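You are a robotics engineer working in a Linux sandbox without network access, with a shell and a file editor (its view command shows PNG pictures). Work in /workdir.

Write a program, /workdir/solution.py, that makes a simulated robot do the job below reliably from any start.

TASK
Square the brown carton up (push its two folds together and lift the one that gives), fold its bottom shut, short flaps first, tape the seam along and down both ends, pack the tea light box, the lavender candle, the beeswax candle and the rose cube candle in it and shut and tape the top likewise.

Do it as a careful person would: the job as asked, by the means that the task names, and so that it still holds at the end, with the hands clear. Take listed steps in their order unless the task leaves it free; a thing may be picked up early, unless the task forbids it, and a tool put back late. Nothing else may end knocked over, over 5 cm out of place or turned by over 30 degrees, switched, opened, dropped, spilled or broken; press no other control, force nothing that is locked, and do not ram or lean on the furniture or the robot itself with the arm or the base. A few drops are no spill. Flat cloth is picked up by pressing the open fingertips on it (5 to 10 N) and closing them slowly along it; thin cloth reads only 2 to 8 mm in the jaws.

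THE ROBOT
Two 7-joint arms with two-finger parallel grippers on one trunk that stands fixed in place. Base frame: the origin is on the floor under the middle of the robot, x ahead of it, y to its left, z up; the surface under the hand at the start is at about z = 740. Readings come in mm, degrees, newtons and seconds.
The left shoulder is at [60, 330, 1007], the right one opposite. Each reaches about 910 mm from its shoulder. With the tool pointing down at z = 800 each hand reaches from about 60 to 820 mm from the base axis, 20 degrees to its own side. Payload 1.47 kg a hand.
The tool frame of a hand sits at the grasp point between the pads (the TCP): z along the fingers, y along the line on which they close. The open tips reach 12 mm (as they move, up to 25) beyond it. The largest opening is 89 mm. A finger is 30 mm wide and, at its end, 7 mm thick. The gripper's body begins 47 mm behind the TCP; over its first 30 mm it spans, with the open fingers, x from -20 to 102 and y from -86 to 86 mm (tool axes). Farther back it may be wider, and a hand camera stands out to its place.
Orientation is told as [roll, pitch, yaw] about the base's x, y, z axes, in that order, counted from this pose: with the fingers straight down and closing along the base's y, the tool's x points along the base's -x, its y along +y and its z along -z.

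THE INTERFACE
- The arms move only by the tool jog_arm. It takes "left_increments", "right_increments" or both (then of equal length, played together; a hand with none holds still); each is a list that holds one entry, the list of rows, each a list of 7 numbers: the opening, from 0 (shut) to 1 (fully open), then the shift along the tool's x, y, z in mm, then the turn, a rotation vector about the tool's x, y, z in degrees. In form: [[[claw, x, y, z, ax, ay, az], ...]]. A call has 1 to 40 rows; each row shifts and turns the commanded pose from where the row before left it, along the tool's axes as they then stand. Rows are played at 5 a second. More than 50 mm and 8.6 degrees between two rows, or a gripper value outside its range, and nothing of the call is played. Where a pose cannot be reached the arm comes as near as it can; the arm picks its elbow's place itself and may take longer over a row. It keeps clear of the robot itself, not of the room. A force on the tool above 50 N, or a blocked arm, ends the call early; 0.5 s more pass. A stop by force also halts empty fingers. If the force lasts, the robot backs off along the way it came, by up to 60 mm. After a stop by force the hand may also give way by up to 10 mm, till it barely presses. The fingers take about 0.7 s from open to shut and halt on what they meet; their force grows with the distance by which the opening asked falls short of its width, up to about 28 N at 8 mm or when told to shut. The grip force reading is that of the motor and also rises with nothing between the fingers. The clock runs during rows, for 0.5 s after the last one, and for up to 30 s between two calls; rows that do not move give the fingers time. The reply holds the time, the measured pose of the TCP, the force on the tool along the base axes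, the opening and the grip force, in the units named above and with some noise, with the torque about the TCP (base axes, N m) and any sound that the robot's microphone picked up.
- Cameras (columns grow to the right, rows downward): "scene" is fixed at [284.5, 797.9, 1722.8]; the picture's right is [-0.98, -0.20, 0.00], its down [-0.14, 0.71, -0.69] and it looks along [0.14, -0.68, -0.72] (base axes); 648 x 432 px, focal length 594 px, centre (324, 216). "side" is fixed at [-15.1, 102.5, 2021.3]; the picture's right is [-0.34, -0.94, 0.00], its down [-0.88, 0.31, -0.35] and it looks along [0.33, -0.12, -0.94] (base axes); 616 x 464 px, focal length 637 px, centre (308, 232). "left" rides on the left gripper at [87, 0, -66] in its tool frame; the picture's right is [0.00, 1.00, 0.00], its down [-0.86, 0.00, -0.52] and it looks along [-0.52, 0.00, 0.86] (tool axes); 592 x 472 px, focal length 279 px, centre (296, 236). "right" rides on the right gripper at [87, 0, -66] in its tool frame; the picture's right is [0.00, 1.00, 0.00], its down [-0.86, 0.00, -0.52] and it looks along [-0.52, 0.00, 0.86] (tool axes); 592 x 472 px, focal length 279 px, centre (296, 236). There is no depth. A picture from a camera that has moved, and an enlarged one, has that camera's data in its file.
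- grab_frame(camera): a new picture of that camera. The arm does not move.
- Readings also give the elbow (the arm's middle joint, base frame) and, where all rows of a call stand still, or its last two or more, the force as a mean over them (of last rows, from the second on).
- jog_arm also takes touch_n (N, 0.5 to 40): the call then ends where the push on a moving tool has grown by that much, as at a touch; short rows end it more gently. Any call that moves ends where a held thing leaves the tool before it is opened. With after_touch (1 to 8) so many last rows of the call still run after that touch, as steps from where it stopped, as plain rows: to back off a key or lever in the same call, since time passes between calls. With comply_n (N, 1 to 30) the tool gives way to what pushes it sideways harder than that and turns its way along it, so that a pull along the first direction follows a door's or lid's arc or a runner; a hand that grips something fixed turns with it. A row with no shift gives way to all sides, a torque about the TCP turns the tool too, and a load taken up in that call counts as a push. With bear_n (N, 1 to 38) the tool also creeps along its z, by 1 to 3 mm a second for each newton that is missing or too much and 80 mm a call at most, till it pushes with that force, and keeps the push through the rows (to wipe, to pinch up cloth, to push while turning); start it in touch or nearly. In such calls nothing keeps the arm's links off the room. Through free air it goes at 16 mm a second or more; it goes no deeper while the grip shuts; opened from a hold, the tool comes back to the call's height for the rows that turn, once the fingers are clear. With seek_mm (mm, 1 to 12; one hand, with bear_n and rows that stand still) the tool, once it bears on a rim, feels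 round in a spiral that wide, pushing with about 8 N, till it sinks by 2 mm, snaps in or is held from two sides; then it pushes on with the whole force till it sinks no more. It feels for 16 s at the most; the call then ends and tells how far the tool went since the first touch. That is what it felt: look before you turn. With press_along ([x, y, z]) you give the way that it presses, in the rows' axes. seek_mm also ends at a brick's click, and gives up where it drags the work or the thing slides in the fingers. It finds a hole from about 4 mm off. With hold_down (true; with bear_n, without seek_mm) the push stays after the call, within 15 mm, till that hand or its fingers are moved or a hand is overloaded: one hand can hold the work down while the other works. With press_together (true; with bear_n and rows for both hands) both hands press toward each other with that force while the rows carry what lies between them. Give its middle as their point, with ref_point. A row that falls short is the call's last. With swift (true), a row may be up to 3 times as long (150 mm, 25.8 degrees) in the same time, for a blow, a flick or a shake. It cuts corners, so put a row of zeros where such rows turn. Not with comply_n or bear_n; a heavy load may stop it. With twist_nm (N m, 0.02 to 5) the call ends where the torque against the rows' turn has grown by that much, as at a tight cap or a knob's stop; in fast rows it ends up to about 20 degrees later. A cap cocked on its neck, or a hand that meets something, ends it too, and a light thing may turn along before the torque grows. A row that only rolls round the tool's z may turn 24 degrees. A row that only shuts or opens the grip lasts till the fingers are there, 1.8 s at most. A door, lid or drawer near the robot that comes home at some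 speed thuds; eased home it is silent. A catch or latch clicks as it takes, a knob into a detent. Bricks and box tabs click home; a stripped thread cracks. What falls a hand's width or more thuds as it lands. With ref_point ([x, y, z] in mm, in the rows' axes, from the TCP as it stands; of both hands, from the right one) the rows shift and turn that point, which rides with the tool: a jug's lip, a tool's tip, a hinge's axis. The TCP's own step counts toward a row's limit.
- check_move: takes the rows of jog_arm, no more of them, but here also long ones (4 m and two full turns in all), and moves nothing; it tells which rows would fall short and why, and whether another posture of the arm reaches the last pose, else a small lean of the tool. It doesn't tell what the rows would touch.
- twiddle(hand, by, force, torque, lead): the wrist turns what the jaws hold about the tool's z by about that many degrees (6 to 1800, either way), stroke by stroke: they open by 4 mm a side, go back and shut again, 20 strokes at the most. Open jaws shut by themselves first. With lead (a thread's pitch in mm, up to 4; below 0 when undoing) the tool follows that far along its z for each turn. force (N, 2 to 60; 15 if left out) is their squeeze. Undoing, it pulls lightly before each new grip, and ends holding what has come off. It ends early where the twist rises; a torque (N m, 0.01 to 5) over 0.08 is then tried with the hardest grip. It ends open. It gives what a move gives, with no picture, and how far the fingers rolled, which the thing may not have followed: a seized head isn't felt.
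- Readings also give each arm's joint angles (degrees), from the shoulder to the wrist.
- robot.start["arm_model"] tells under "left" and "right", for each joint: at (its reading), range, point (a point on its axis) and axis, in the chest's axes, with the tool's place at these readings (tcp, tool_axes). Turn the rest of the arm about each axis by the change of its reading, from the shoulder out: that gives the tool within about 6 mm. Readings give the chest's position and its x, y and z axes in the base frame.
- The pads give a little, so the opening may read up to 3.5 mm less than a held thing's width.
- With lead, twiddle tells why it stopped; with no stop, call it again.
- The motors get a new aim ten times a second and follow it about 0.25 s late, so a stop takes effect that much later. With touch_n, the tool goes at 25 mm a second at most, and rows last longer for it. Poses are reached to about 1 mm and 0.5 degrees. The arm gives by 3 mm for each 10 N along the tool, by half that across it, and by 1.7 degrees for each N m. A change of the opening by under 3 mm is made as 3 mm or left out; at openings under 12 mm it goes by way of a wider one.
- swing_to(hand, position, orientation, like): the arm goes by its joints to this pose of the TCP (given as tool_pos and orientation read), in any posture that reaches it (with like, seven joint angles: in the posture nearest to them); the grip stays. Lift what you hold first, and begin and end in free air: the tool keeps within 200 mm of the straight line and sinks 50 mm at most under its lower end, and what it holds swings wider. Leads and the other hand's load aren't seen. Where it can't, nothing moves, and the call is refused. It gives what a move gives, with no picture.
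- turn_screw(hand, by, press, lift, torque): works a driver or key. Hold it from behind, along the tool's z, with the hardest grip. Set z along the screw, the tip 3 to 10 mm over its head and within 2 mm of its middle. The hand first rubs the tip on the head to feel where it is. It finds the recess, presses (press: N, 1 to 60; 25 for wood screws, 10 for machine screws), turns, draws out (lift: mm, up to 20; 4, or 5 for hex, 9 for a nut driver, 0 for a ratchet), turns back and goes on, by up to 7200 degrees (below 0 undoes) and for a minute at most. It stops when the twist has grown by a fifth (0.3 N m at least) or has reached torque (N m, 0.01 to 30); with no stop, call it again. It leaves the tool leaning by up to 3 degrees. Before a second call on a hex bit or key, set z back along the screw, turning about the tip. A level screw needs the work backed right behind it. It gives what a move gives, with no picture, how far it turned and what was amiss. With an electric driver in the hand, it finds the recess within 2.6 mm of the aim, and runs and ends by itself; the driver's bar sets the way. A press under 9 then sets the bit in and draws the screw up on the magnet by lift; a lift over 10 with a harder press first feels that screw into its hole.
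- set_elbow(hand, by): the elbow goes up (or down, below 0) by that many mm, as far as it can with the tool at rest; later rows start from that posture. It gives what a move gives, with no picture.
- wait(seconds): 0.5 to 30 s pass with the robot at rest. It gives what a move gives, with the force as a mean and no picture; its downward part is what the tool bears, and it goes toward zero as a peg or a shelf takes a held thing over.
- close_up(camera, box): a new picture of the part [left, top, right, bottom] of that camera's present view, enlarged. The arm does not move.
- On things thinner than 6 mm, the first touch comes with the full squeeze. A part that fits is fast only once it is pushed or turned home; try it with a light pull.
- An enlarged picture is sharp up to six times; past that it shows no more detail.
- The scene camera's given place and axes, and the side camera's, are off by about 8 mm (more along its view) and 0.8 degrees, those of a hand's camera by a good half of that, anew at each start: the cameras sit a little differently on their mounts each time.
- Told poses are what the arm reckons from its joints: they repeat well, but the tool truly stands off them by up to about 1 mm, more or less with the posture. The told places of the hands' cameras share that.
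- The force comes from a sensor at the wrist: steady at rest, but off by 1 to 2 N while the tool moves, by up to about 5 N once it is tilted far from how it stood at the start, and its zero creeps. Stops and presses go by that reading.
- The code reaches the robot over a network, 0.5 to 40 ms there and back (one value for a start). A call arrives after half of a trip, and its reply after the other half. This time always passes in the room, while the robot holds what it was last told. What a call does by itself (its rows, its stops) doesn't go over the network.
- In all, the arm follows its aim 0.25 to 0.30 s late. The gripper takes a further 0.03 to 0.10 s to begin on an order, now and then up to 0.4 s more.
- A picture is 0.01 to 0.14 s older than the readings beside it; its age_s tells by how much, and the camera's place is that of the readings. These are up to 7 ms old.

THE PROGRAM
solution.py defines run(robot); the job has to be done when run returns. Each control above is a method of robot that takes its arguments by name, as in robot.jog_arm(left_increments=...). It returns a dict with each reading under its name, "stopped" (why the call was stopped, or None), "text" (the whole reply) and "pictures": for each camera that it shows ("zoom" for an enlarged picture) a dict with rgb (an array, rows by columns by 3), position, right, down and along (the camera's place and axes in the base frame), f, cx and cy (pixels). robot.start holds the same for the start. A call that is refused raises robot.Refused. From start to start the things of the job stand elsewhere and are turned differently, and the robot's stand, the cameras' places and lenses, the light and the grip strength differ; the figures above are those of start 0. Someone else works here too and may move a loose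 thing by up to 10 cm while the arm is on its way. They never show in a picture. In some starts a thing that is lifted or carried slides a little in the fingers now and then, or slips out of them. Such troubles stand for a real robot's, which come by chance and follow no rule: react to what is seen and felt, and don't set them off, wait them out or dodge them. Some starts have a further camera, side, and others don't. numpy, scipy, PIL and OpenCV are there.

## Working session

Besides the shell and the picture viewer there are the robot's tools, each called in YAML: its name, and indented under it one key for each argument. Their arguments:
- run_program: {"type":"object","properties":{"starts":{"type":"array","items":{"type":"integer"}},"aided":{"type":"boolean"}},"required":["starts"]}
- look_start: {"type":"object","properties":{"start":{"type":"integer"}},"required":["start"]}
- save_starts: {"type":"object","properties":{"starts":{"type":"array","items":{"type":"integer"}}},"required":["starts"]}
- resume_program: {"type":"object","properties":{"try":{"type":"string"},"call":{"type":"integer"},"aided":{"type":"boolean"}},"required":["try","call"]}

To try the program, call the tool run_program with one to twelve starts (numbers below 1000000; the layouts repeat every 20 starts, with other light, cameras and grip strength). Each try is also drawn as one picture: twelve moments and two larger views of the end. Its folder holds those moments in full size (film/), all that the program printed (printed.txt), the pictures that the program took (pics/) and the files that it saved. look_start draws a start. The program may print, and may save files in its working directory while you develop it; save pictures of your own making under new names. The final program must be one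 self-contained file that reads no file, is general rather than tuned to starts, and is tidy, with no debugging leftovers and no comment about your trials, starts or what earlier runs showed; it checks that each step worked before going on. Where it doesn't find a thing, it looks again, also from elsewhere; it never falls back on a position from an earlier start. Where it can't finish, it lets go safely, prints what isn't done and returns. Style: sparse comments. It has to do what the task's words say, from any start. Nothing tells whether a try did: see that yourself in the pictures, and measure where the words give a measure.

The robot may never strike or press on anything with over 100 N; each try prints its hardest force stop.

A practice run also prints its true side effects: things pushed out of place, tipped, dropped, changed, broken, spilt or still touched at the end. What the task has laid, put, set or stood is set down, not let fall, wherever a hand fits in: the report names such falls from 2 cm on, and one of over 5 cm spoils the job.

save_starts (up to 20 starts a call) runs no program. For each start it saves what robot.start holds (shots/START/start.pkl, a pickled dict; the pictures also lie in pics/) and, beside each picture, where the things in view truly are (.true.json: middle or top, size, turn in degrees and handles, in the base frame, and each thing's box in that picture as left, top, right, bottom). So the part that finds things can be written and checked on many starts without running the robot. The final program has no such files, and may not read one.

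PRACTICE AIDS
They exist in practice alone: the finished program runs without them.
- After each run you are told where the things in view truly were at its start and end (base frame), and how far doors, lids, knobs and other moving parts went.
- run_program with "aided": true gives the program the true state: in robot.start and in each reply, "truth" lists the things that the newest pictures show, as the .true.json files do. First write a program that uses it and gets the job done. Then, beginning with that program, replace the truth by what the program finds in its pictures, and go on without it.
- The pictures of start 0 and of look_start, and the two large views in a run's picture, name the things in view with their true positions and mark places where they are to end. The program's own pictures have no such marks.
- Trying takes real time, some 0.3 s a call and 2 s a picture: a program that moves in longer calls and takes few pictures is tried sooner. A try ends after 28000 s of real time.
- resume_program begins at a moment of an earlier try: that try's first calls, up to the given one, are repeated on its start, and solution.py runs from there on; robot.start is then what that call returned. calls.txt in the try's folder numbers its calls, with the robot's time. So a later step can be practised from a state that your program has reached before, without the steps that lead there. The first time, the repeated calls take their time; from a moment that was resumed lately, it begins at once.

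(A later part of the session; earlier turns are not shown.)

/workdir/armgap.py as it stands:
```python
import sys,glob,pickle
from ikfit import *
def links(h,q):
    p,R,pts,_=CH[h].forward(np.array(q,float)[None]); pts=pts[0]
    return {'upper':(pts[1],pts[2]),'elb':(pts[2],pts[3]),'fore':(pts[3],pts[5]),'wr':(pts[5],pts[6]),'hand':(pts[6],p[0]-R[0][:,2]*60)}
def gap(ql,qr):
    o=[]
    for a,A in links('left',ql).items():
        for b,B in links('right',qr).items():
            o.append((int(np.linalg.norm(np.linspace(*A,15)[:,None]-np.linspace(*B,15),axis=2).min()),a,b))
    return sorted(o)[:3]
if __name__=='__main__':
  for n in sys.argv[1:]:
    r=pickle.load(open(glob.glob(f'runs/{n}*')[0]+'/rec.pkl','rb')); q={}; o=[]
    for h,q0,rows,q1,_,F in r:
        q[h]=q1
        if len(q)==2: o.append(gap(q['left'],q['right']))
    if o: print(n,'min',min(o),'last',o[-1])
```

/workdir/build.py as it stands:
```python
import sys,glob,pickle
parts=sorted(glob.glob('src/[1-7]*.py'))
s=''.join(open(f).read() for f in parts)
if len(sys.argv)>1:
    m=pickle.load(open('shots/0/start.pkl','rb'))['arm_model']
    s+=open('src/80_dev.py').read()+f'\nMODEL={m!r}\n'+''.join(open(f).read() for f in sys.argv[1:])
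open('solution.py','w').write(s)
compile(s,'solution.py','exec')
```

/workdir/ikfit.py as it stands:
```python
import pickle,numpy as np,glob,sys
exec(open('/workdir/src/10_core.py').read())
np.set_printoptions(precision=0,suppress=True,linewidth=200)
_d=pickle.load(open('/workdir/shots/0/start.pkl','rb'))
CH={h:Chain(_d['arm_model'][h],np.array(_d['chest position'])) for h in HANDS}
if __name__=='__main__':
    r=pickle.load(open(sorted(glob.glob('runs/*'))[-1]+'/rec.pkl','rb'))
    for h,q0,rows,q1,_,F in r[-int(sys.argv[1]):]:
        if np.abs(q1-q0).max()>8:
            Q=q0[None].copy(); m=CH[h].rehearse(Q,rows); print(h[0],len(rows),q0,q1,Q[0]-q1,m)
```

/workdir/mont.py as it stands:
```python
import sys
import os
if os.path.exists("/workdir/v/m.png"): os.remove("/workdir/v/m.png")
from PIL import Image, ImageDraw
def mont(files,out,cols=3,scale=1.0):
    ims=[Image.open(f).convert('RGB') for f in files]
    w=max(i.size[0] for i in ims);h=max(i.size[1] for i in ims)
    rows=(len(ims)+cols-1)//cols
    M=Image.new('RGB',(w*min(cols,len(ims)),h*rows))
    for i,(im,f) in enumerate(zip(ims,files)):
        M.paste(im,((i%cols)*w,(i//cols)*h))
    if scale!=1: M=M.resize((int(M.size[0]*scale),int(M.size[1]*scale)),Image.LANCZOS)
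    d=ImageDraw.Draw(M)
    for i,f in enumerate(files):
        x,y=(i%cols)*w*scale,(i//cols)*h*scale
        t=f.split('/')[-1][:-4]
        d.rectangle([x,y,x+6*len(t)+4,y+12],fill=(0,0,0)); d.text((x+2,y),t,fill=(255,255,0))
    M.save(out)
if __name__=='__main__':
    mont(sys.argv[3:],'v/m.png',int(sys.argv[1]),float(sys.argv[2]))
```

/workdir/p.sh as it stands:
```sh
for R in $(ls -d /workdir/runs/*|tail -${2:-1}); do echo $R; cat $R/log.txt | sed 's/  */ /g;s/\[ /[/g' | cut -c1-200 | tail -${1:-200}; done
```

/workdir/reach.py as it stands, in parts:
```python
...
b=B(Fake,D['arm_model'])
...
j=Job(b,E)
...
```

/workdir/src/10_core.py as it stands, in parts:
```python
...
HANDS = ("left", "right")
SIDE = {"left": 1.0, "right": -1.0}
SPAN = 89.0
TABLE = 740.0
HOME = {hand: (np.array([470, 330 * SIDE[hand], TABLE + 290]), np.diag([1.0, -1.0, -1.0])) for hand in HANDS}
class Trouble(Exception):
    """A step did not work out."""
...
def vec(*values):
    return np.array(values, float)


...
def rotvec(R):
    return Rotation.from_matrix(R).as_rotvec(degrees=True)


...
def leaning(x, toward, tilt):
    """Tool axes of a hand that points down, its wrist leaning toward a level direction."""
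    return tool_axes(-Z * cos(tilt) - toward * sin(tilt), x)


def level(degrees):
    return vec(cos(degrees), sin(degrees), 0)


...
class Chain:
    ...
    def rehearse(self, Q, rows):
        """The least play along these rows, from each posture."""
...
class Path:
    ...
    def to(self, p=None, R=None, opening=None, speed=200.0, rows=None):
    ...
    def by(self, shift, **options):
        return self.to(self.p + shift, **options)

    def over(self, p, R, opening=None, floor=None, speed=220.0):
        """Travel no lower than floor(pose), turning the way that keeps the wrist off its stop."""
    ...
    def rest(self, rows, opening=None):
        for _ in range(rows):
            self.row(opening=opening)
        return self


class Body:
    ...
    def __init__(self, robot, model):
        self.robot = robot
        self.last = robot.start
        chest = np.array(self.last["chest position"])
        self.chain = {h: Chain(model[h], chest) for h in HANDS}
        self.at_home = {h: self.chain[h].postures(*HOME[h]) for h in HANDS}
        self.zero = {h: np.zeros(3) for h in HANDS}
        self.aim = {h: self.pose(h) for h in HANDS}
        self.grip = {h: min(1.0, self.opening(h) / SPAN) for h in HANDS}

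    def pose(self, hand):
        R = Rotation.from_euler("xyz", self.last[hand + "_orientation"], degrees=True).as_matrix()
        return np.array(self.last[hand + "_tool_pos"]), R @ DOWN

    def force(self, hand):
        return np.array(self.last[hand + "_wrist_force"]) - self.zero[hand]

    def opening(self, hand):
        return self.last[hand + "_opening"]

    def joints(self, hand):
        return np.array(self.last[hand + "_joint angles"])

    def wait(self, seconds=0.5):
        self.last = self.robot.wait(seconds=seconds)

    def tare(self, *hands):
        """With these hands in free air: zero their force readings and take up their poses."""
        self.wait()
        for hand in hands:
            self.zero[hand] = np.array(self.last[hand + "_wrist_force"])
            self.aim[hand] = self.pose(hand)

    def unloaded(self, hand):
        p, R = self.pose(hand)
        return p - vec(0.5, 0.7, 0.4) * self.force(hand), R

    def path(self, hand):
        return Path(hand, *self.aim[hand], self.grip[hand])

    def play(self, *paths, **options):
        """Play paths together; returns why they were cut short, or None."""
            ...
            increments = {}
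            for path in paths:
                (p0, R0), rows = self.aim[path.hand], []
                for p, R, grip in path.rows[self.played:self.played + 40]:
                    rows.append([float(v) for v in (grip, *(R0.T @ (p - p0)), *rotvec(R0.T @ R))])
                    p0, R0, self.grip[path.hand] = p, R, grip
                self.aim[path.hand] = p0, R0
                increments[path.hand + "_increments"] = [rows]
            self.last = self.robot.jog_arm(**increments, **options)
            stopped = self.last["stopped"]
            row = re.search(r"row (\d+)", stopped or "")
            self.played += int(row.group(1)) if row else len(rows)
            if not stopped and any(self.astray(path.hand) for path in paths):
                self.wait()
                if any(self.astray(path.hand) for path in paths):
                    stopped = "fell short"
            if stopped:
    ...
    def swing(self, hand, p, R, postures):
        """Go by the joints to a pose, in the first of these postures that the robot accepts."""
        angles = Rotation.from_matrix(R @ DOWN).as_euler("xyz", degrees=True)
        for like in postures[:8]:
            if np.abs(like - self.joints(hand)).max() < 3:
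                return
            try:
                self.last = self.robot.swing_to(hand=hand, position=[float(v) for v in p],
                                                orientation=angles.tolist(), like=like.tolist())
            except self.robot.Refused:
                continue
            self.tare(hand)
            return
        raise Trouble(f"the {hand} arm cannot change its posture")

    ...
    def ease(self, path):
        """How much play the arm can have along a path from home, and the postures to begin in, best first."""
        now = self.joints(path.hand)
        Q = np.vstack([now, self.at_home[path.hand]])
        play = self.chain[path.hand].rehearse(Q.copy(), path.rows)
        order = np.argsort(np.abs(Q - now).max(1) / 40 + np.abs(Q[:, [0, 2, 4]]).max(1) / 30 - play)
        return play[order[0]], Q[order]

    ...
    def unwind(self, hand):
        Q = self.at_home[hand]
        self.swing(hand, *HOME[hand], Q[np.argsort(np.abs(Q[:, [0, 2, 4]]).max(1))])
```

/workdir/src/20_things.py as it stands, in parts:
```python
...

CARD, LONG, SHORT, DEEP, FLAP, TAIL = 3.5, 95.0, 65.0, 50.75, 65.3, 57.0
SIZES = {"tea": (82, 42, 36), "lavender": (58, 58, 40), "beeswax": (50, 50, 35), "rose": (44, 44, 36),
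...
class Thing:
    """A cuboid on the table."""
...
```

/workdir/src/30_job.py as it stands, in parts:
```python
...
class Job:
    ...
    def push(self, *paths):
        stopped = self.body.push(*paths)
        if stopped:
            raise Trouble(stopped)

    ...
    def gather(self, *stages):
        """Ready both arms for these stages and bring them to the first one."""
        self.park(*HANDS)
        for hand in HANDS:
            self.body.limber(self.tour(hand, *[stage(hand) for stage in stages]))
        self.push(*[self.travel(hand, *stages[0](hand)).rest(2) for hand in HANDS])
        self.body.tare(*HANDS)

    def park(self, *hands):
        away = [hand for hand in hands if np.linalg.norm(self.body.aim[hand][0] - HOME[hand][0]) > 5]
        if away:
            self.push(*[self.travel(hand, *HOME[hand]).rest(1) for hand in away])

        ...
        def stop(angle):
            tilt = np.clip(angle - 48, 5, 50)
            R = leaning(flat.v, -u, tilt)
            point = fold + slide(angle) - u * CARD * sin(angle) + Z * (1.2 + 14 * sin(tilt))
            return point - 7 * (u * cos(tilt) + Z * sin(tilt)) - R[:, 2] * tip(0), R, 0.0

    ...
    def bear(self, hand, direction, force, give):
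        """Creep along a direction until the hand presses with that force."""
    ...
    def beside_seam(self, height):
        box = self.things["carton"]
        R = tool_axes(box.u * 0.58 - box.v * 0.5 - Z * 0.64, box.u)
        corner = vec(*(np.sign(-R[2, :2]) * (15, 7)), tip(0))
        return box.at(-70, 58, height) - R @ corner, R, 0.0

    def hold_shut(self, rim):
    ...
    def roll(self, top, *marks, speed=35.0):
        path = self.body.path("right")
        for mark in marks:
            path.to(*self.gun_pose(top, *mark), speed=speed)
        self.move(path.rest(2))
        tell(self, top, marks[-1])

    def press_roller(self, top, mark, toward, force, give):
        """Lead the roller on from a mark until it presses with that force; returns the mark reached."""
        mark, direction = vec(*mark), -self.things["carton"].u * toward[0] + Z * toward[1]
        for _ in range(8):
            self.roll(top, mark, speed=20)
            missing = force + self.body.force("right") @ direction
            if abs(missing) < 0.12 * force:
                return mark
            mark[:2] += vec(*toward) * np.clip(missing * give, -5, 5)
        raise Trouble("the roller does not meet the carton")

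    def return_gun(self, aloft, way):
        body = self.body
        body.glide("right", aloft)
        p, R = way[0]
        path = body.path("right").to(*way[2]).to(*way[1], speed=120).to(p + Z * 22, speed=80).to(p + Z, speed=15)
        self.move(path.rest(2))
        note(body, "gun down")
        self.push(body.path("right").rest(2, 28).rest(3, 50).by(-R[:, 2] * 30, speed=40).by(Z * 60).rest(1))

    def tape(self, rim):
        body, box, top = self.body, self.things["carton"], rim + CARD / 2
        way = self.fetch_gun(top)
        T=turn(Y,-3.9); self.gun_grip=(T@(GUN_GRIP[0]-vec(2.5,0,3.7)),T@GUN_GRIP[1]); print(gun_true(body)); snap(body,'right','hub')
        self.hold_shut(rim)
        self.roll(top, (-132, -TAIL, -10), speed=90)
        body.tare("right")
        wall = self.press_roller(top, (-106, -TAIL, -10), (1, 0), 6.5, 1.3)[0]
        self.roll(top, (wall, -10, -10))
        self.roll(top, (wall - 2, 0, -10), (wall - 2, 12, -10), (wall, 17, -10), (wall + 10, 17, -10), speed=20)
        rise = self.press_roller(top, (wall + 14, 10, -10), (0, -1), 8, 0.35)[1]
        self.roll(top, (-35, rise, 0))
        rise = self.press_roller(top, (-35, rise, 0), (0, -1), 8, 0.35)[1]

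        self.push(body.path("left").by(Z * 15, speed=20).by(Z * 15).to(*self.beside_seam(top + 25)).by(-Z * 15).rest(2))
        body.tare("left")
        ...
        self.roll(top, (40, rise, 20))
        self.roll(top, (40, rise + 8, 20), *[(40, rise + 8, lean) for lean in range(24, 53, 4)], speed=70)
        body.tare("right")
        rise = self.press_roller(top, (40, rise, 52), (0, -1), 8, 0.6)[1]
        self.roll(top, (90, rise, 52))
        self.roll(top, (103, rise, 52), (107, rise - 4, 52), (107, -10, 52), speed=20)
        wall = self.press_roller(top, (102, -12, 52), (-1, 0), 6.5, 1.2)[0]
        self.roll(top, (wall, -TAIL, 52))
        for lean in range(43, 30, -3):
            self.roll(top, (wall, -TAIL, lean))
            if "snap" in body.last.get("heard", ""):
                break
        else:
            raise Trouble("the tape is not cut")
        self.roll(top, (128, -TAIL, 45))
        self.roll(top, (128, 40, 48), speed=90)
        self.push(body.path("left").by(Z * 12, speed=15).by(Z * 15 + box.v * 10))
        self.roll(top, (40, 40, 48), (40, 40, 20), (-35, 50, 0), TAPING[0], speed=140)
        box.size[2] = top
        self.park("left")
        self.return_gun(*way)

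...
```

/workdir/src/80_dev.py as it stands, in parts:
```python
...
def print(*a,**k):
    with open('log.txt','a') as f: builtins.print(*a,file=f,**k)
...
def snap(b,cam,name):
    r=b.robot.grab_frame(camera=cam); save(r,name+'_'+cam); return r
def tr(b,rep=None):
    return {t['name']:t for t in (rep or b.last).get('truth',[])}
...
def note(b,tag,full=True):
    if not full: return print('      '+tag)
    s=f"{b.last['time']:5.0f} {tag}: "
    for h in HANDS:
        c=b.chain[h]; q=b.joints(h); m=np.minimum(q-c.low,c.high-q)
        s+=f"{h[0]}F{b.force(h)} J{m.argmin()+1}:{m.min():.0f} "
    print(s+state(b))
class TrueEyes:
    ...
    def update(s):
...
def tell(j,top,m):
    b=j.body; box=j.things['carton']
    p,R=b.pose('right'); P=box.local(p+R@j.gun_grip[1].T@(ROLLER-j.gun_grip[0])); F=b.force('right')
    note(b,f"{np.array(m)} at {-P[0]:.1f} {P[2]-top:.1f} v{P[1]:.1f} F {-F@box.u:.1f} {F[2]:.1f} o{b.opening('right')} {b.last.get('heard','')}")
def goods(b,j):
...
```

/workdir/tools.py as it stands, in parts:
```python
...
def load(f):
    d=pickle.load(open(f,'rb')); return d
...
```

```bash
cd /workdir && python3 - <<'E'
from armgap import *
for n in ('046','041'):
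  try: r=pickle.load(open(glob.glob(f'runs/{n}*')[0]+'/rec.pkl','rb'))
  except Exception as e: print(e); continue
  for h,q0,rows,q1,(p,R),F in r[-8:]:
    print(n,h,len(rows),q1,rows[-1][0],p-rows[-1][0],rotvec(rows[-1][1].T@R))
    if h=='left': ql=q1
  if n=='046':
    for k,v in links('left',ql).items(): print(k,v)
    for k,v in links('right',q1).items(): print(k,v)
r=pickle.load(open(glob.glob(f'runs/040*')[0]+'/rec.pkl','rb'))
ql=[x[3] for x in r if x[0]=='left'][-1]; print(ql,links('left',ql))
r=pickle.load(open(glob.glob(f'runs/041*')[0]+'/rec.pkl','rb')); print(gap(ql,r[-1][3]),links('right',r[-1][3]))
E
```

```text
046 right 3 [  83.  -57.  -61.  147.  -99.   37. -115.] [ 512. -181. 1042.] [ 1. -1.  3.] [0. 0. 1.]
046 left 9 [ 41.  32. -25. 100.  68.  74. -74.] [530. -29. 882.] [ 0. -0.  0.] [0. 0. 0.]
046 left 6 [ 41.  34. -24. 100.  69.  73. -75.] [530. -29. 869.] [0. 0. 1.] [0. 0. 0.]
046 left 5 [ 41.  34. -24. 100.  69.  73. -75.] [530. -29. 864.] [0. 0. 4.] [-0.  0.  0.]
046 left 5 [ 40.  34. -24. 100.  69.  73. -75.] [530. -29. 859.] [0. 0. 9.] [-0.  0.  0.]
046 left 3 [ 40.  34. -24.  99.  69.  74. -75.] [530. -29. 857.] [ 0.  0. 11.] [-0.  0.  0.]
046 right 23 [  99.  -32.  -47.  142.  -94.   54. -103.] [ 463.  -48. 1041.] [2. 0. 5.] [0. 0. 1.]
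046 right 11 [ 106.    2.  -41.  128.  -83.   64. -110.] [ 431.   41. 1001.] [2. 1. 7.] [-0.  0.  1.]
upper (array([  60.,  330., 1007.]), array([ 185.,  224., 1250.]))
elb (array([ 185.,  224., 1250.]), array([ 229.,  214., 1223.]))
fore (array([ 229.,  214., 1223.]), array([ 533.,  143., 1060.]))
wr (array([ 533.,  143., 1060.]), array([573.,  80., 963.]))
hand (array([573.,  80., 963.]), array([548.,  15., 906.]))
upper (array([  60., -330., 1007.]), array([  57., -318., 1300.]))
elb (array([  57., -318., 1300.]), array([  78., -270., 1298.]))
fore (array([  78., -270., 1298.]), array([ 212.,   11., 1135.]))
wr (array([ 212.,   11., 1135.]), array([ 295.,   61., 1059.]))
hand (array([ 295.,   61., 1059.]), array([ 379.,   49., 1028.]))
041 right 4 [  95.   -4.  -30.  129.  -80.   56. -104.] [ 425.   56. 1025.] [-2.  3.  2.] [-1. -0.  0.]
041 right 4 [  94.   -7.  -30.  130.  -82.   55. -102.] [ 428.   47. 1029.] [-3.  4.  3.] [-1. -0.  0.]
041 right 8 [  95.    2.  -28.  125.  -78.   59. -106.] [ 415.   82. 1017.] [ 0. -1. -1.] [-0. -0. -0.]
041 right 5 [  96.    5.  -27.  122.  -76.   60. -106.] [ 410.   96. 1017.] [ 0. -1. -1.] [-0. -0. -0.]
041 right 5 [  96.    8.  -26.  119.  -74.   60. -107.] [ 403.  115. 1017.] [ 0. -1. -1.] [-0. -0. -0.]
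041 right 6 [  96.   11.  -25.  115.  -72.   61. -108.] [ 395.  138. 1017.] [ 0. -1. -1.] [-0. -0. -0.]
041 right 6 [  99.   15.  -27.  110.  -69.   62. -109.] [ 386.  162. 1017.] [ 1. -1. -1.] [-0. -0. -0.]
041 right 6 [  99.   15.  -27.  110.  -69.   62. -109.] [ 378.  185. 1017.] [  9. -25.  -1.] [-0. -0. -0.]
[ 10.  26.  13. 100.  51.  65. -63.] {'upper': (array([  60.,  330., 1007.]), array([ 186.,  307., 1270.])), 'elb': (array([ 186.,  307., 1270.]), array([ 229.,  287., 1248.])), 'fore': (array([ 229.,  287., 1248.]), array([ 526.,  155., 1114.])), 'wr': (array([ 526.,  155., 1114.]), array([ 571.,   81., 1026.])), 'hand': (array([ 571.,   81., 1026.]), array([546.,  16., 969.]))}
[(153, 'fore', 'hand'), (163, 'fore', 'wr'), (201, 'elb', 'wr')] {'upper': (array([  60., -330., 1007.]), array([  48., -253., 1289.])), 'elb': (array([  48., -253., 1289.]), array([  64., -205., 1277.])), 'fore': (array([  64., -205., 1277.]), array([ 175.,  104., 1151.])), 'wr': (array([ 175.,  104., 1151.]), array([ 252.,  168., 1079.])), 'hand': (array([ 252.,  168., 1079.]), array([ 333.,  163., 1041.]))}
```

```bash
cd /workdir && cat runs/042*/log.txt | sed 's/  */ /g;s/\[ /[/g' | cut -d: -f1 | head -40; cat runs/043*/log.txt | sed 's/  */ /g;s/\[ /[/g' | cut -d: -f1 | head -30; ls runs/046_start4/pics | tail -3
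```

```text
 limber right [29] [92. -54. -63. 117. -46. 94. 40.]
 240 gripped 22.0
 glide [76.3 -58.1 -55.5 119.9 -62.5 74.5 36. ] [80.4 -73.2 -55.3 130.1 -71.8 45. -148.6] 26 20 of 26
 257 upright 22.0
[95.9 16.7 -3. ] [array([2.5, -0.7, 4.3])]
 limber left [30] [1. -13. -1. 120. 0. 73. 0.]
 274 held
 277 [-132. -66. -10.] at -133.8 -66.2 v-0.3 F 0.2 0.2 o22.0 
 280 [-108. -66. -10.] at -113.5 -66.4 v0.0 F -3.5 0.2 o22.0 
 281 [-106.7 -66. -10. ] at -113.4 -66.8 v0.1 F -4.2 0.4 o22.0 
 284 [-106.7 -10. -10. ] at -112.8 -11.7 v0.1 F -4.1 0.0 o22.0 rip
 287 [-95.7 16. -10. ] at -95.2 16.2 v-0.9 F 0.3 -0.1 o22.0 
 288 [-94.7 9. -10. ] at -93.9 10.0 v-0.7 F -0.4 2.3 o22.0 
 289 [-94.7 7.5 -10. ] at -92.8 9.7 v-0.3 F -0.3 5.8 o22.0 rip
 293 [-35. 7.5 0. ] at -33.0 9.7 v-0.1 F -0.6 7.2 o22.0 rip, rip
 294 [-35. 7.5 0. ] at -33.0 9.7 v-0.1 F -0.6 7.2 o22.0 
 309 [40. 7.5 20. ] at 39.3 10.8 v0.1 F -0.9 9.1 o22.0 rip, rip
 312 [40. 15.5 52. ] at 42.0 14.7 v0.0 F 0.2 -0.2 o22.0 
 314 [40. 7.5 52. ] at 37.2 12.5 v0.4 F 0.8 5.4 o22.0 
 317 [90. 7.5 52. ] at 86.6 11.7 v-0.3 F 0.5 5.5 o22.0 rip, rip
 320 [107 -10 52] at 107.1 -10.6 v0.2 F 1.9 0.0 o22.0 
 321 [104. -12. 52.] at 106.2 -12.3 v0.2 F 2.9 0.3 o22.0 
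 322 [102.1 -12. 52. ] at 104.9 -13.2 v0.2 F 3.8 0.2 o22.0 
 325 [102.1 -76. 52. ] at 104.5 -77.5 v-0.0 F 3.7 0.3 o22.0 rip
 327 [102.1 -76. 43. ] at 106.2 -74.9 v-0.4 F 6.1 2.2 o22.4 
 328 [102.1 -76. 40. ] at 108.7 -73.7 v-0.0 F 9.0 3.6 o22.4 
 330 [102.1 -76. 37. ] at 110.7 -72.7 v-0.3 F 10.3 4.8 o22.4 
 331 [102.1 -76. 34. ] at 113.8 -71.3 v-0.0 F 12.5 7.0 o22.4 
 332 [102.1 -76. 31. ] at 116.3 -69.8 v-0.4 F 13.4 8.3 o22.4 
TROUBLE Trouble('the tape is not cut') [('run', 845), ('test', 867), ('tape', 758)]
 333.5 END
 limber right [29] [92. -54. -63. 117. -46. 94. 40.]
 240 gripped 22.0
 glide [76.4 -58.5 -55.3 120.1 -62.6 74.7 36.2] [80.4 -73.2 -55.3 130.1 -71.8 45. -148.6] 26 20 of 26
 257 upright 22.0
[95.1 16.6 -2. ] [array([1.6, -0.1, 2.2])]
 limber left [30] [1. -13. -1. 120. 0. 73. 0.]
 274 held
 277 [-132. -57. -10.] at -131.2 -56.5 v0.1 F -0.0 0.2 o22.0 
 280 [-108. -57. -10.] at -113.9 -58.1 v0.8 F -3.3 0.2 o22.0 
 281 [-106.4 -57. -10. ] at -113.3 -58.1 v0.3 F -4.2 0.1 o22.0 
 283 [-106.4 -10. -10. ] at -113.0 -11.6 v-0.2 F -3.9 -0.7 o22.0 rip, rip
 286 [-95.4 16. -10. ] at -95.1 16.0 v-0.5 F -0.1 -0.1 o22.0 
 288 [-94.4 9. -10. ] at -93.9 9.3 v-0.5 F 0.0 1.0 o22.0 
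 289 [-94.4 7.1 -10. ] at -93.1 9.1 v-0.2 F -0.5 4.8 o22.0 rip
 290 [-94.4 6.5 -10. ] at -92.1 8.8 v0.0 F -0.5 6.4 o22.0 
 294 [-35. 6.5 0. ] at -33.5 9.5 v0.1 F -0.7 8.3 o22.0 rip, rip
 295 [-35. 6.5 0. ] at -33.5 9.5 v0.1 F -0.7 8.4 o22.0 
 296 [-35. 7.1 0. ] at -33.5 9.5 v0.1 F -0.4 7.0 o22.0 
 311 [40. 7.1 20. ] at 37.4 10.7 v0.8 F -1.1 9.0 o22.0 rip, rip
 314 [40. 15.1 52. ] at 41.9 14.6 v0.6 F 0.3 -0.2 o22.0 
 317 [40. 7.1 52. ] at 36.9 11.6 v0.2 F 0.9 6.7 o22.0 
 319 [90. 7.1 52. ] at 86.2 11.2 v-0.2 F -0.6 5.6 o22.0 rip, rip
 322 [107 -10 52] at 107.2 -10.7 v0.6 F 1.2 0.0 o22.0 
 323 [104. -12. 52.] at 105.4 -13.0 v0.0 F 2.9 0.2 o22.0 
 324 [102.1 -12. 52. ] at 105.0 -13.6 v-0.2 F 3.6 0.3 o22.0 
 326 [101. -12. 52.] at 104.1 -13.7 v-0.2 F 3.9 -0.2 o22.0 rip
 328 [101. -57. 52.] at 104.2 -58.7 v-0.1 F 3.5 0.2 o22.0 rip
 330 [101. -57. 43.] at 103.7 -58.3 v-0.0 F 3.3 0.1 o22.0 
 331 [101. -57. 40.] at 104.1 -57.9 v-0.1 F 4.6 0.7 o22.0 snap
 333 [128. -57. 45.] at 127.1 -57.7 v0.4 F -0.1 -0.2 o22.0 
341_side.png
356_right.json
356_right.png
```

```bash
cd /workdir
python3 - <<'E'
import re
s=open('src/10_core.py').read()
s=s.replace('''                for hand in HANDS:
                    if hand + "_increments" in increments or hand + " hand" in stopped:
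                        self.aim[hand] = self.unloaded(hand)
''','''                self.aim = {hand: self.unloaded(hand) for hand in HANDS}
''')
s=s.replace('''        self.last = robot.start
''','''        self.last, self.heard = robot.start, []
''')
s=s.replace('''    def wait(self, seconds=0.5):
        self.last = self.robot.wait(seconds=seconds)
''','''    def take(self, reply):
        self.last = reply
        self.heard += re.findall(r"\\w+", reply.get("heard") or "")

    def wait(self, seconds=0.5):
        self.take(self.robot.wait(seconds=seconds))
''')
s=s.replace('self.last = self.robot.jog_arm(**increments, **options)','self.take(self.robot.jog_arm(**increments, **options))')
s=s.replace('''self.last = self.robot.swing_to(hand=hand, position=[float(v) for v in p],
                                                orientation=angles.tolist(), like=like.tolist())''','''self.take(self.robot.swing_to(hand=hand, position=[float(v) for v in p],
                                              orientation=angles.tolist(), like=like.tolist()))''')
open('src/10_core.py','w').write(s)
s=open('src/30_job.py').read()
a=s.index('    def press_roller'); b=s.index('    def return_gun')
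s=s[:a]+'''    def lay(self, top, toward, force, *marks):
        """Roll through marks on one face of the box, pressing with that force; returns the last one as reached."""
        direction = -self.things["carton"].u * toward[0] + Z * toward[1]
        offset = np.zeros(3)
        for mark in marks:
            give = 1.25 if toward[0] else np.interp(mark[2], [0, 52], [0.38, 0.6])
            for _ in range(8):
                self.roll(top, mark + offset, speed=30)
                missing = force + self.body.force("right") @ direction
                if abs(missing) < 0.15 * force:
                    break
                offset[:2] += vec(*toward) * np.clip(missing * give, -5, 5)
            else:
                raise Trouble("the roller does not meet the carton")
        return marks[-1] + offset

'''+s[b:]
a=s.index('        wall = self.press_roller(top, (-106'); b=s.index('        for lean in range(43')
s=s[:a]+'''        wall = self.lay(top, (1, 0), 6, (-108, -TAIL, -10), (-108, -28, -10), (-108, -10, -10))[0]
        self.roll(top, (wall - 2, 0, -10), (wall - 2, 12, -10), (wall, 17, -10), (wall + 10, 17, -10), speed=20)
        rise = self.lay(top, (0, -1), 8, (wall + 14, 10, -10), (-35, 10, 0))[1]

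        self.push(body.path("left").by(Z * 15, speed=20).by(Z * 15).to(*self.beside_seam(top + 25)).by(-Z * 15).rest(2))
        body.tare("left")
        self.push(body.path("left").by(-Z * 13, speed=20).rest(2))
        self.bear("left", -Z, 22, 0.45)

        rise = self.lay(top, (0, -1), 8, (-35, rise, 0), (0, rise, 10), (40, rise, 20))[1]
        self.roll(top, (40, rise + 8, 20), *[(40, rise + 8, lean) for lean in range(24, 53, 4)], speed=70)
        body.tare("right")
        rise = self.lay(top, (0, -1), 7, (40, rise, 52), (65, rise, 52), (90, rise, 52))[1]
        self.roll(top, (103, rise, 52), (107, rise - 4, 52), (107, -10, 52), speed=20)
        wall = self.lay(top, (-1, 0), 6, (102, -12, 52), (102, -30, 52), (102, -TAIL, 52))[0]
'''+s[b:]
open('src/30_job.py','w').write(s)
s=open('src/20_things.py').read()
s=s.replace('65.3, 57.0','65.3, 47.0')
open('src/20_things.py','w').write(s)
s=open('src/80_dev.py').read()
s=s.replace('''o{b.opening('right')} {b.last.get('heard','')}")''','''o{b.opening('right')} {b.last.get('heard','')}",False)''')
open('src/80_dev.py','w').write(s)
E
cat > src/m1.py <<'E'
def ends(b,j,z):
    box=j.things['carton']
    def st(h):
        out=-box.u*SIDE[h]; return box.p+out*150+Z*z,leaning(out,out,22),89
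    j.gather(st); snap(b,'left','end'); snap(b,'right','end'); j.park(*HANDS)
def test(b,j):
    j.things['carton']=box=Thing('standing',(489.5,-120.5),-70.7); box.size[1:]=137,155
    b.unwind('right')
    j.tape(103.2); ends(b,j,130); print(b.heard)
E
sed -n 284,290p runs/046_start4/calls.txt; python3 build.py src/m1.py
```

```text
284 682.9 s wait
285 685.9 s jog_arm
286 691.0 s jog_arm
287 691.0 s grab_frame
288 692.8 s swing_to
289 693.8 s wait
290 697.6 s jog_arm
```

resume_program:
  try: "046_start4"
  call: 286
  aided: true

```text
start 4: the program ran to its end; ended at 814 s after 71 calls; force stops 0; side effects: order carton front top is still touched; oc gun is still touched; picture: runs/047_start4/film.png
truly, at the start (base frame, mm): brown carton middle [482.0, -59.0, 742.0], turned -95.0 degrees; tea light box middle [532.0, 170.0, 758.0], turned 4.0 degrees; brown carton inside top [437.0, -55.0, 808.0], turned -95.0 degrees; lavender candle middle [429.0, 107.0, 760.0], turned -58.0 degrees; beeswax candle middle [690.0, 51.0, 757.0], turned 45.0 degrees; rose cube candle middle [627.0, 178.0, 758.0], turned -107.0 degrees; brown carton back wall middle [471.0, -188.0, 750.0], turned to 178.0 degrees (shut 90.0, open 0.0); brown carton back bottom flap middle [387.0, -181.0, 750.0], turned to 0.0 degrees (shut 90.0, open 0.0); brown carton front bottom flap middle [398.0, -52.0, 742.0], turned to 0.0 degrees (shut 90.0, open 0.0); brown carton left wall middle [484.0, -29.0, 748.0], turned to 2.0 degrees (shut 90.0, open 0.0); brown carton left bottom flap middle [404.0, -22.0, 748.0], turned to 0.0 degrees (shut 90.0, open 0.0); brown carton back top flap middle [555.0, -195.0, 750.0], turned to 0.0 degrees (shut 90.0, open 0.0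); brown carton front top flap middle [565.0, -66.0, 742.0], turned to 0.0 degrees (shut 90.0, open 0.0); brown carton left top flap middle [564.0, -35.0, 748.0], turned to 0.0 degrees (shut 90.0, open 0.0); red tape gun middle [557.0, -381.0, 769.0], turned -5.0 degrees
truly, at the end (base frame, mm): brown carton middle [554.0, -98.0, 792.0], turned -71.0 degrees; tea light box middle [479.0, -57.0, 765.0], turned 19.0 degrees; brown carton inside top [491.0, -120.0, 748.0], turned -71.0 degrees; lavender candle middle [523.0, -119.0, 765.0], turned -72.0 degrees; beeswax candle middle [463.0, -133.0, 761.0], turned -9.0 degrees; rose cube candle middle [490.0, -187.0, 765.0], turned -72.0 degrees; brown carton left top flap middle [471.0, -61.0, 839.0], turned to 90.3 degrees (shut 90.0, open 0.0); red tape gun middle [423.0, 69.0, 1005.0], turned -70.0 degrees; brown carton front top flap middle [523.0, -109.0, 843.0], turned to 90.4 degrees (shut 90.0, open 0.0); brown carton left wall middle [460.0, -30.0, 792.0], turned to 88.8 degrees (shut 90.0, open 0.0); brown carton back top flap middle [460.0, -133.0, 843.0], turned to 90.3 degrees (shut 90.0, open 0.0); brown carton left bottom flap middle [471.0, -61.0, 745.0], turned to 89.6 degrees (shut 90.0, open 0.0); brown carton front bottom flap middle [523.0, -109.0, 742.0], turned to 90.0 degrees (shut 90.0, open 0.0); brown carton right top flap middle [512.0, -181.0, 839.0], turned to 90.2 degrees (shut 90.0, open 0.0); brown carton back wall middle [429.0, -144.0, 793.0], turned to 91.2 degrees (shut 90.0, open 0.0); brown carton back bottom flap middle [460.0, -133.0, 742.0], turned to 90.0 degrees (shut 90.0, open 0.0)
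truly, parts that move: brown carton back wall turns from 90 (shut) to 0 (open) degrees: 178 at the start, 91.2 to 178 on the way, 91.2 at the end; brown carton back bottom flap turns from 90 (shut) to 0 (open) degrees: 0 at the start, 0 to 90.2 on the way, 90 at the end; brown carton front bottom flap turns from 90 (shut) to 0 (open) degrees: 0 at the start, 0 to 90.2 on the way, 90 at the end; brown carton left wall turns from 90 (shut) to 0 (open) degrees: 2 at the start, 2 to 88.8 on the way, 88.8 at the end; brown carton left bottom flap turns from 90 (shut) to 0 (open) degrees: 0 at the start, 0 to 89.9 on the way, 89.6 at the end; brown carton back top flap turns from 90 (shut) to 0 (open) degrees: 0 at the start, -78.1 to 90.4 on the way, 90.3 at the end; brown carton front top flap turns from 90 (shut) to 0 (open) degrees: 0 at the start, -73.4 to 90.4 on the way, 90.4 at the end; brown carton left top flap turns from 90 (shut) to 0 (open) degrees: 0 at the start, 0 to 146.7 on the way, 90.3 at the end
```

```bash
cd /workdir && sh p.sh 70; R=$(ls -d runs/*|tail -1); python3 mont.py 2 1 $R/d*end*.png
```

```text
/workdir/runs/047_start4
 limber right [29] [92. -54. -63. 117. -46. 94. 40.]
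 704 gripped 22.0: lF[0.3 -0.6 0.3] J4:60 rF[0.3 0.3 1.1] J4:37 C[553, -97, 792] y-71 t90 Bt=29 Rt=88 
 glide [76.6 -58.5 -55.6 119.8 -62.8 74.5 35.9] [76.1 -73.7 -63.4 137.5 -79.6 36.7 -145.2] 27 20 of 27
 722 upright 22.0: lF[0.1 -0.6 0.4] J4:60 rF[0. 0. 0.] J7:29 C[553, -97, 792] y-71 t90 Bt=29 Ft=32 Rt=88 
[96. 16.8 -2.4] [array([2.5, -0.3, 4. ])]
 limber left [30] [48. -19. -42. 120. -13. 74. 11.]
 739 held: lF[-4.4 2.5 19.5] J4:57 rF[0. 0.2 0.3] J7:29 C[553, -97, 792] y-71 t90 
 [-132. -47. -10.] at -132.4 -47.0 v-1.0 F 0.0 0.4 o22.0 
 [-108. -47. -10.] at -113.4 -48.6 v1.6 F -2.8 0.3 o22.0 
 [-103.9 -47. -10. ] at -112.3 -48.6 v1.2 F -4.1 0.0 o22.0 rip
 [-101.5 -47. -10. ] at -111.8 -49.1 v0.9 F -5.4 0.5 o22.4 
 [-101.5 -28. -10. ] at -111.2 -30.6 v0.7 F -5.1 -0.6 o22.4 rip
 [-100.4 -28. -10. ] at -111.3 -30.2 v0.7 F -5.4 -0.6 o22.4 
 [-100.4 -10. -10. ] at -110.0 -12.9 v0.3 F -5.4 -0.6 o22.4 rip
 [-90.4 17. -10. ] at -91.2 16.7 v-0.3 F -0.3 0.2 o22.0 
 [-86.4 10. -10. ] at -85.7 11.2 v0.4 F -0.5 4.9 o22.0 rip
 [-86.4 8.8 -10. ] at -85.0 10.8 v-0.1 F -0.7 6.9 o22.0 
 [-35. 8.8 0. ] at -35.7 11.1 v0.4 F -1.2 7.7 o22.0 rip, rip
 [-35. 8.8 0. ] at -34.8 11.5 v0.1 F -0.5 7.0 o22.0 
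 [0. 8.8 10. ] at -0.8 11.9 v-0.2 F -1.1 9.5 o22.0 rip, rip, rip
 [0. 9.5 10. ] at -0.2 11.9 v0.1 F -0.9 7.9 o22.0 
 [40. 9.5 20. ] at 37.7 12.5 v-0.1 F -0.7 8.6 o22.0 rip, rip
 [40. 17.5 52. ] at 40.6 16.6 v-0.6 F 0.2 0.0 o22.0 
 [40. 9.5 52. ] at 37.1 13.7 v-0.2 F 0.3 4.3 o22.0 
 [40. 7.8 52. ] at 36.5 13.5 v-0.9 F 0.6 6.3 o22.0 
 [65. 7.8 52. ] at 61.2 13.3 v-0.7 F -0.4 5.6 o22.0 rip
 [65. 7. 52.] at 61.1 13.3 v-0.8 F -0.3 5.6 o22.0 
 [65. 6.2 52. ] at 61.5 12.9 v-0.9 F 0.2 7.1 o22.0 
 [90. 6.2 52. ] at 85.1 12.8 v-1.1 F -0.5 7.1 o22.0 rip
 [107 -10 52] at 108.0 -10.5 v0.3 F 1.6 -0.1 o22.0 
 [102. -12. 52.] at 107.2 -13.1 v-0.1 F 3.9 0.2 o22.0 rip
 [99.4 -12. 52. ] at 105.9 -13.0 v-0.0 F 5.4 0.6 o22.0 
 [99.4 -30. 52. ] at 106.0 -31.0 v0.0 F 5.4 0.6 o22.4 rip
 [99.4 -47. 52. ] at 106.0 -48.8 v0.1 F 4.6 0.0 o22.4 rip, snap, rip
 [97.7 -47. 52. ] at 105.5 -48.5 v0.0 F 5.9 0.8 o22.4 
 [97.7 -47. 43. ] at 104.4 -48.7 v0.6 F 4.8 -0.7 o22.4 snap
 [128. -47. 45.] at 128.1 -47.3 v0.6 F -0.2 0.0 o22.0 
 STOP fell short
TROUBLE Trouble('fell short') [('run', 927), ('test', 953), ('tape', 800), ('roll', 743), ('move', 404)]
 813.8 END: l [533.6 -30.6 867.8] F[-3. 1.6 17.8] o0.0 | r [408. 113.8 1025.2] F[0. -0.1 -0.1] o22.0 | C[554, -98, 792] y-71 t90 
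Traceback (most recent call last):
  File "/workdir/mont.py", line 20, in <module>
    mont(sys.argv[3:],'v/m.png',int(sys.argv[1]),float(sys.argv[2]))
    ~~~~^^^^^^^^^^^^^^^^^^^^^^^^^^^^^^^^^^^^^^^^^^^^^^^^^^^^^^^^^^^^
  File "/workdir/mont.py", line 6, in mont
    ims=[Image.open(f).convert('RGB') for f in files]
         ~~~~~~~~~~^^^
    fp = builtins.open(filename, "rb")
FileNotFoundError: [Errno 2] No such file or directory: 'runs/047_start4/d*end*.png'
```

View /workdir/v/m.png

```text
The path /workdir/v/m.png does not exist. Please provide a valid path.
```

```bash
cd /workdir && python3 - <<'E'
from reach import *
for W in (((489,-120),-70),((470,-60),-70),((520,-190),-70),((470,-190),-70),((520,-60),-70)):
 for rim in (103.2,166.7):
  j.things['carton']=box=Thing('standing',*W); box.size[2]=rim+52; b.aim=dict(HOME)
  got=[]
  b.limber=lambda p:(got.append(p),0)[1]
  try: j.hold_shut(rim)
  except Done: pass
  Q=b.at_home['left']; Q=Q[(np.abs(Q[:,4])<90)&(Q[:,1]<0)]; Q=Q[[np.argmin(np.abs(Q[:,0]-a)) for a in (-70,-50,-25,0,25,50)]]
  print(W,rim,Q[:,0],b.chain['left'].rehearse(Q.copy(),got[0].rows))
E
```

```text
((489, -120), -70) 103.2 [-71. -49. -25.   1.  25.  52.] [ 5. 15. 21. 21. 24. 24.]
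((489, -120), -70) 166.7 [-71. -49. -25.   1.  25.  52.] [ 8. 15. 26. 30. 30. 22.]
((470, -60), -70) 103.2 [-71. -49. -25.   1.  25.  52.] [-1. 12. 18. 21. 21.  6.]
((470, -60), -70) 166.7 [-71. -49. -25.   1.  25.  52.] [-50.  25.  30.  30.  30.   5.]
((520, -190), -70) 103.2 [-71. -49. -25.   1.  25.  52.] [-50. -50.  30.  30.  30.  30.]
((520, -190), -70) 166.7 [-71. -49. -25.   1.  25.  52.] [-50.   6.  30.  30.  30.  30.]
((470, -190), -70) 103.2 [-71. -49. -25.   1.  25.  52.] [  4. -50.  28.  24.  24.  30.]
((470, -190), -70) 166.7 [-71. -49. -25.   1.  25.  52.] [ 5. -9. 29. 30. 30. 30.]
((520, -60), -70) 103.2 [-71. -49. -25.   1.  25.  52.] [-50.  20.  23.  26.  30.   6.]
((520, -60), -70) 166.7 [-71. -49. -25.   1.  25.  52.] [-6. 20. 30. 30. 30. -1.]
```

```bash
cd /workdir && python3 - <<'E'
s=open('src/10_core.py').read()
s=s.replace("np.abs(Q[:, [0, 2, 4]]).max(1) / 30 - play)","np.abs(Q[:, [0, 2, 4]]).max(1) / 20 - np.minimum(play, 20))")
open('src/10_core.py','w').write(s)
s=open('src/30_job.py').read()
s=s.replace('''        self.roll(top, (128, -TAIL, 45))
        self.roll(top, (128, 40, 48), speed=90)
''','''        self.roll(top, (122, -TAIL, 45))
        self.roll(top, (122, 15, 45), (100, 28, 45), speed=70)
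''').replace("self.roll(top, (40, 40, 48), (40, 40, 20)","self.roll(top, (40, 28, 45), (40, 28, 20)")
open('src/30_job.py','w').write(s)
s=open('src/20_things.py').read()
s=s.replace('(128, 40, 48)','(122, 20, 45)')
open('src/20_things.py','w').write(s)
E
python3 build.py src/m1.py
```

```text
(no output)
```

resume_program:
  try: "046_start4"
  call: 286
  aided: true

```text
start 4: the program ran to its end; ended at 856 s after 89 calls; force stops 0; side effects: none; picture: runs/048_start4/film.png
truly, at the start (base frame, mm): brown carton middle [482.0, -59.0, 742.0], turned -95.0 degrees; tea light box middle [532.0, 170.0, 758.0], turned 4.0 degrees; brown carton inside top [437.0, -55.0, 808.0], turned -95.0 degrees; lavender candle middle [429.0, 107.0, 760.0], turned -58.0 degrees; beeswax candle middle [690.0, 51.0, 757.0], turned 45.0 degrees; rose cube candle middle [627.0, 178.0, 758.0], turned -107.0 degrees; brown carton back wall middle [471.0, -188.0, 750.0], turned to 178.0 degrees (shut 90.0, open 0.0); brown carton back bottom flap middle [387.0, -181.0, 750.0], turned to 0.0 degrees (shut 90.0, open 0.0); brown carton front bottom flap middle [398.0, -52.0, 742.0], turned to 0.0 degrees (shut 90.0, open 0.0); brown carton left wall middle [484.0, -29.0, 748.0], turned to 2.0 degrees (shut 90.0, open 0.0); brown carton left bottom flap middle [404.0, -22.0, 748.0], turned to 0.0 degrees (shut 90.0, open 0.0); brown carton back top flap middle [555.0, -195.0, 750.0], turned to 0.0 degrees (shut 90.0, open 0.0); brown carton front top flap middle [565.0, -66.0, 742.0], turned to 0.0 degrees (shut 90.0, open 0.0); brown carton left top flap middle [564.0, -35.0, 748.0], turned to 0.0 degrees (shut 90.0, open 0.0); red tape gun middle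 [557.0, -381.0, 769.0], turned -5.0 degrees
truly, at the end (base frame, mm): brown carton middle [554.0, -98.0, 792.0], turned -71.0 degrees; lavender candle middle [523.0, -120.0, 765.0], turned -72.0 degrees; beeswax candle middle [464.0, -133.0, 761.0], turned -9.0 degrees; rose cube candle middle [490.0, -187.0, 765.0], turned -72.0 degrees; brown carton right top flap middle [512.0, -182.0, 837.0], turned to 93.2 degrees (shut 90.0, open 0.0); brown carton right wall middle [523.0, -213.0, 792.0], turned to 88.8 degrees (shut 90.0, open 0.0); brown carton back top flap middle [460.0, -134.0, 843.0], turned to 90.5 degrees (shut 90.0, open 0.0); red tape gun middle [567.0, -379.0, 769.0], turned -5.0 degrees; brown carton front top flap middle [523.0, -109.0, 843.0], turned to 90.5 degrees (shut 90.0, open 0.0); brown carton back wall middle [429.0, -145.0, 792.0], turned to 91.2 degrees (shut 90.0, open 0.0); brown carton right bottom flap middle [512.0, -182.0, 745.0], turned to 89.6 degrees (shut 90.0, open 0.0); brown carton left top flap middle [471.0, -61.0, 838.0], turned to 92.7 degrees (shut 90.0, open 0.0); yellow wax sponge middle [460.0, -511.0, 747.0], turned 0.0 degrees; brown wax sponge middle [618.0, -511.0, 747.0], turned 0.0 degrees; brown carton left wall middle [460.0, -30.0, 792.0], turned to 88.8 degrees (shut 90.0, open 0.0); wax cream layer middle [460.0, -591.0, 745.0], turned 0.0 degrees
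truly, parts that move: brown carton back wall turns from 90 (shut) to 0 (open) degrees: 178 at the start, 91.2 to 178 on the way, 91.2 at the end; brown carton back bottom flap turns from 90 (shut) to 0 (open) degrees: 0 at the start, 0 to 0 on the way, 0 at the end; brown carton front bottom flap turns from 90 (shut) to 0 (open) degrees: 0 at the start, 0 to 0 on the way, 0 at the end; brown carton left wall turns from 90 (shut) to 0 (open) degrees: 2 at the start, 2 to 88.8 on the way, 88.8 at the end; brown carton left bottom flap turns from 90 (shut) to 0 (open) degrees: 0 at the start, 0 to 0 on the way, 0 at the end; brown carton back top flap turns from 90 (shut) to 0 (open) degrees: 0 at the start, 0 to 90.7 on the way, 90.5 at the end; brown carton front top flap turns from 90 (shut) to 0 (open) degrees: 0 at the start, 0 to 90.5 on the way, 90.5 at the end; brown carton left top flap turns from 90 (shut) to 0 (open) degrees: 0 at the start, 0 to 93.1 on the way, 92.7 at the end
```

```bash
cd /workdir && sh p.sh 70 | grep -v ' o22.. $' | cut -c1-100; R=$(ls -d runs/*|tail -1); python3 mont.py 2 1 $R/d*end*.png
```

```text
/workdir/runs/048_start4
 limber right [25] [85. -43. -63. 118. -38. 87. 33.]
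 704 gripped 22.0: lF[0.3 -0.8 0.3] J4:60 rF[0.6 0.2 1.1] J4:39 C[553, -97, 792] y-71 t90 Bt=29 Ft=3
 glide [64.6 -45.4 -54.9 121.4 -49.7 62.5 29.1] [76.1 -73.7 -63.4 137.5 -79.6 36.7 -145.2] 27 20 of 
 719 upright 22.0: lF[0.4 -0.7 0.4] J4:60 rF[0. 0. 0.] J7:29 C[553, -97, 792] y-71 t90 Bt=29 Ft=32 R
[97.7 16.2 -3.2] [array([4.1, -0.3, 4.3])]
 limber left [21] [1. -13. -0. 120. -0. 73. 0.]
 735 held: lF[-5.5 5.3 20.9] J4:55 rF[0. 0.3 0.1] J7:29 C[553, -97, 792] y-71 t90 
 [-104.7 -47. -10. ] at -112.6 -48.2 v0.8 F -4.4 0.1 o22.0 rip
 [-101.2 -28. -10. ] at -111.3 -29.8 v0.6 F -4.9 -0.9 o22.4 snap, rip
 [-99.9 -10. -10. ] at -110.1 -12.1 v0.2 F -5.2 -0.8 o22.8 rip
 [-85.9 10. -10. ] at -84.2 16.8 v0.7 F -1.5 10.7 o22.0 rip
 [-35. 11.8 0. ] at -33.2 17.4 v1.0 F -1.2 9.5 o22.0 rip, rip
 [0. 12.9 10. ] at 1.5 17.2 v0.3 F -0.9 7.9 o22.0 rip, rip
 [40. 12.9 20. ] at 38.7 17.3 v0.6 F -1.2 9.7 o22.0 rip, rip
 [65. 12.7 52. ] at 62.6 16.0 v0.1 F 0.4 5.7 o22.0 rip
 [90. 11.2 52. ] at 87.0 15.5 v-0.1 F 0.0 6.4 o22.0 rip
 [107 -10 52] at 110.8 -13.6 v-0.6 F 2.5 0.2 o22.0 rip
 [102. -12. 52.] at 109.2 -16.3 v-0.8 F 4.9 0.2 o22.4 rip
 [100.6 -30. 52. ] at 108.6 -35.0 v-0.4 F 5.0 0.0 o22.4 rip
 [99.3 -47. 52. ] at 108.3 -51.6 v-0.4 F 5.5 0.1 o22.4 snap, rip
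 [99.3 -47. 43. ] at 107.4 -51.3 v-0.8 F 5.0 -0.7 o22.4 snap
 836 gun down: lF[2.7 -1.6 3.5] J4:60 rF[-0.5 0.1 2.3] J4:41 C[554, -98, 792] y-71 t90 Lt=93 Rt=93 
 limber left [27] [-0. -14. 1. 121. -0. 73. 0.]
 limber right [30] [1. -13. -0. 120. -0. 73. 0.]
['rip', 'snap', 'rip', 'rip', 'rip', 'rip', 'rip', 'rip', 'rip', 'rip', 'rip', 'rip', 'rip', 'rip', 
 856.5 END: l [469.5 331.2 1028.1] F[1. -0.8 0.4] o88.8 | r [469.9 -330.4 1029.7] F[0.1 0.2 -0.3] o8
```

View /workdir/v/m.png

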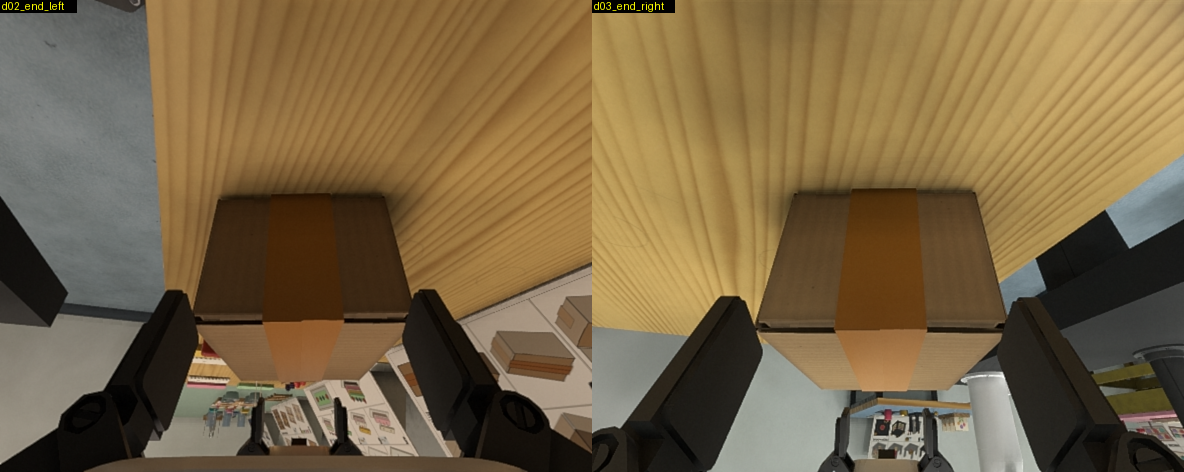

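```bash
cd /workdir
cat > src/m2.py <<'E'
def test(b,j):
    pics=[(h,b.last['pictures'][h],b.pose(h),b.opening(h)) for h in HANDS]; T=tr(b); Q=[{h:b.joints(h) for h in HANDS}]*2
    for h in HANDS: b.unwind(h)
    for x,y,z,yaw,tilt in ((540,170,300,15,0),(500,250,300,90,-31),(470,170,290,90,0),(450,170,300,140,-12)):
        P=[]
        for h in HANDS:
            d=level(yaw*SIDE[h]); P.append(b.path(h).over(vec(x,y*SIDE[h]-110,TABLE+z),leaning(d,d,tilt),SPAN,lambda *a:0).rest(2))
        s=b.play(*P); T.update(tr(b))
        for h in HANDS:
            r=b.robot.grab_frame(camera=h); T.update(tr(b,r)); pics.append((h,r['pictures'][h],b.pose(h),b.opening(h))); Q.append({h:b.joints(h) for h in HANDS})
        note(b,f'{s}')
    pickle.dump((pics,T,Q),open('survey.pkl','wb'))
E
python3 build.py src/m2.py; python3 -c "import cv2;print(cv2.__version__,cv2.SIFT_create())"
```

```text
4.12.0 < cv2.SIFT 0x7f8fb2858c10>
```

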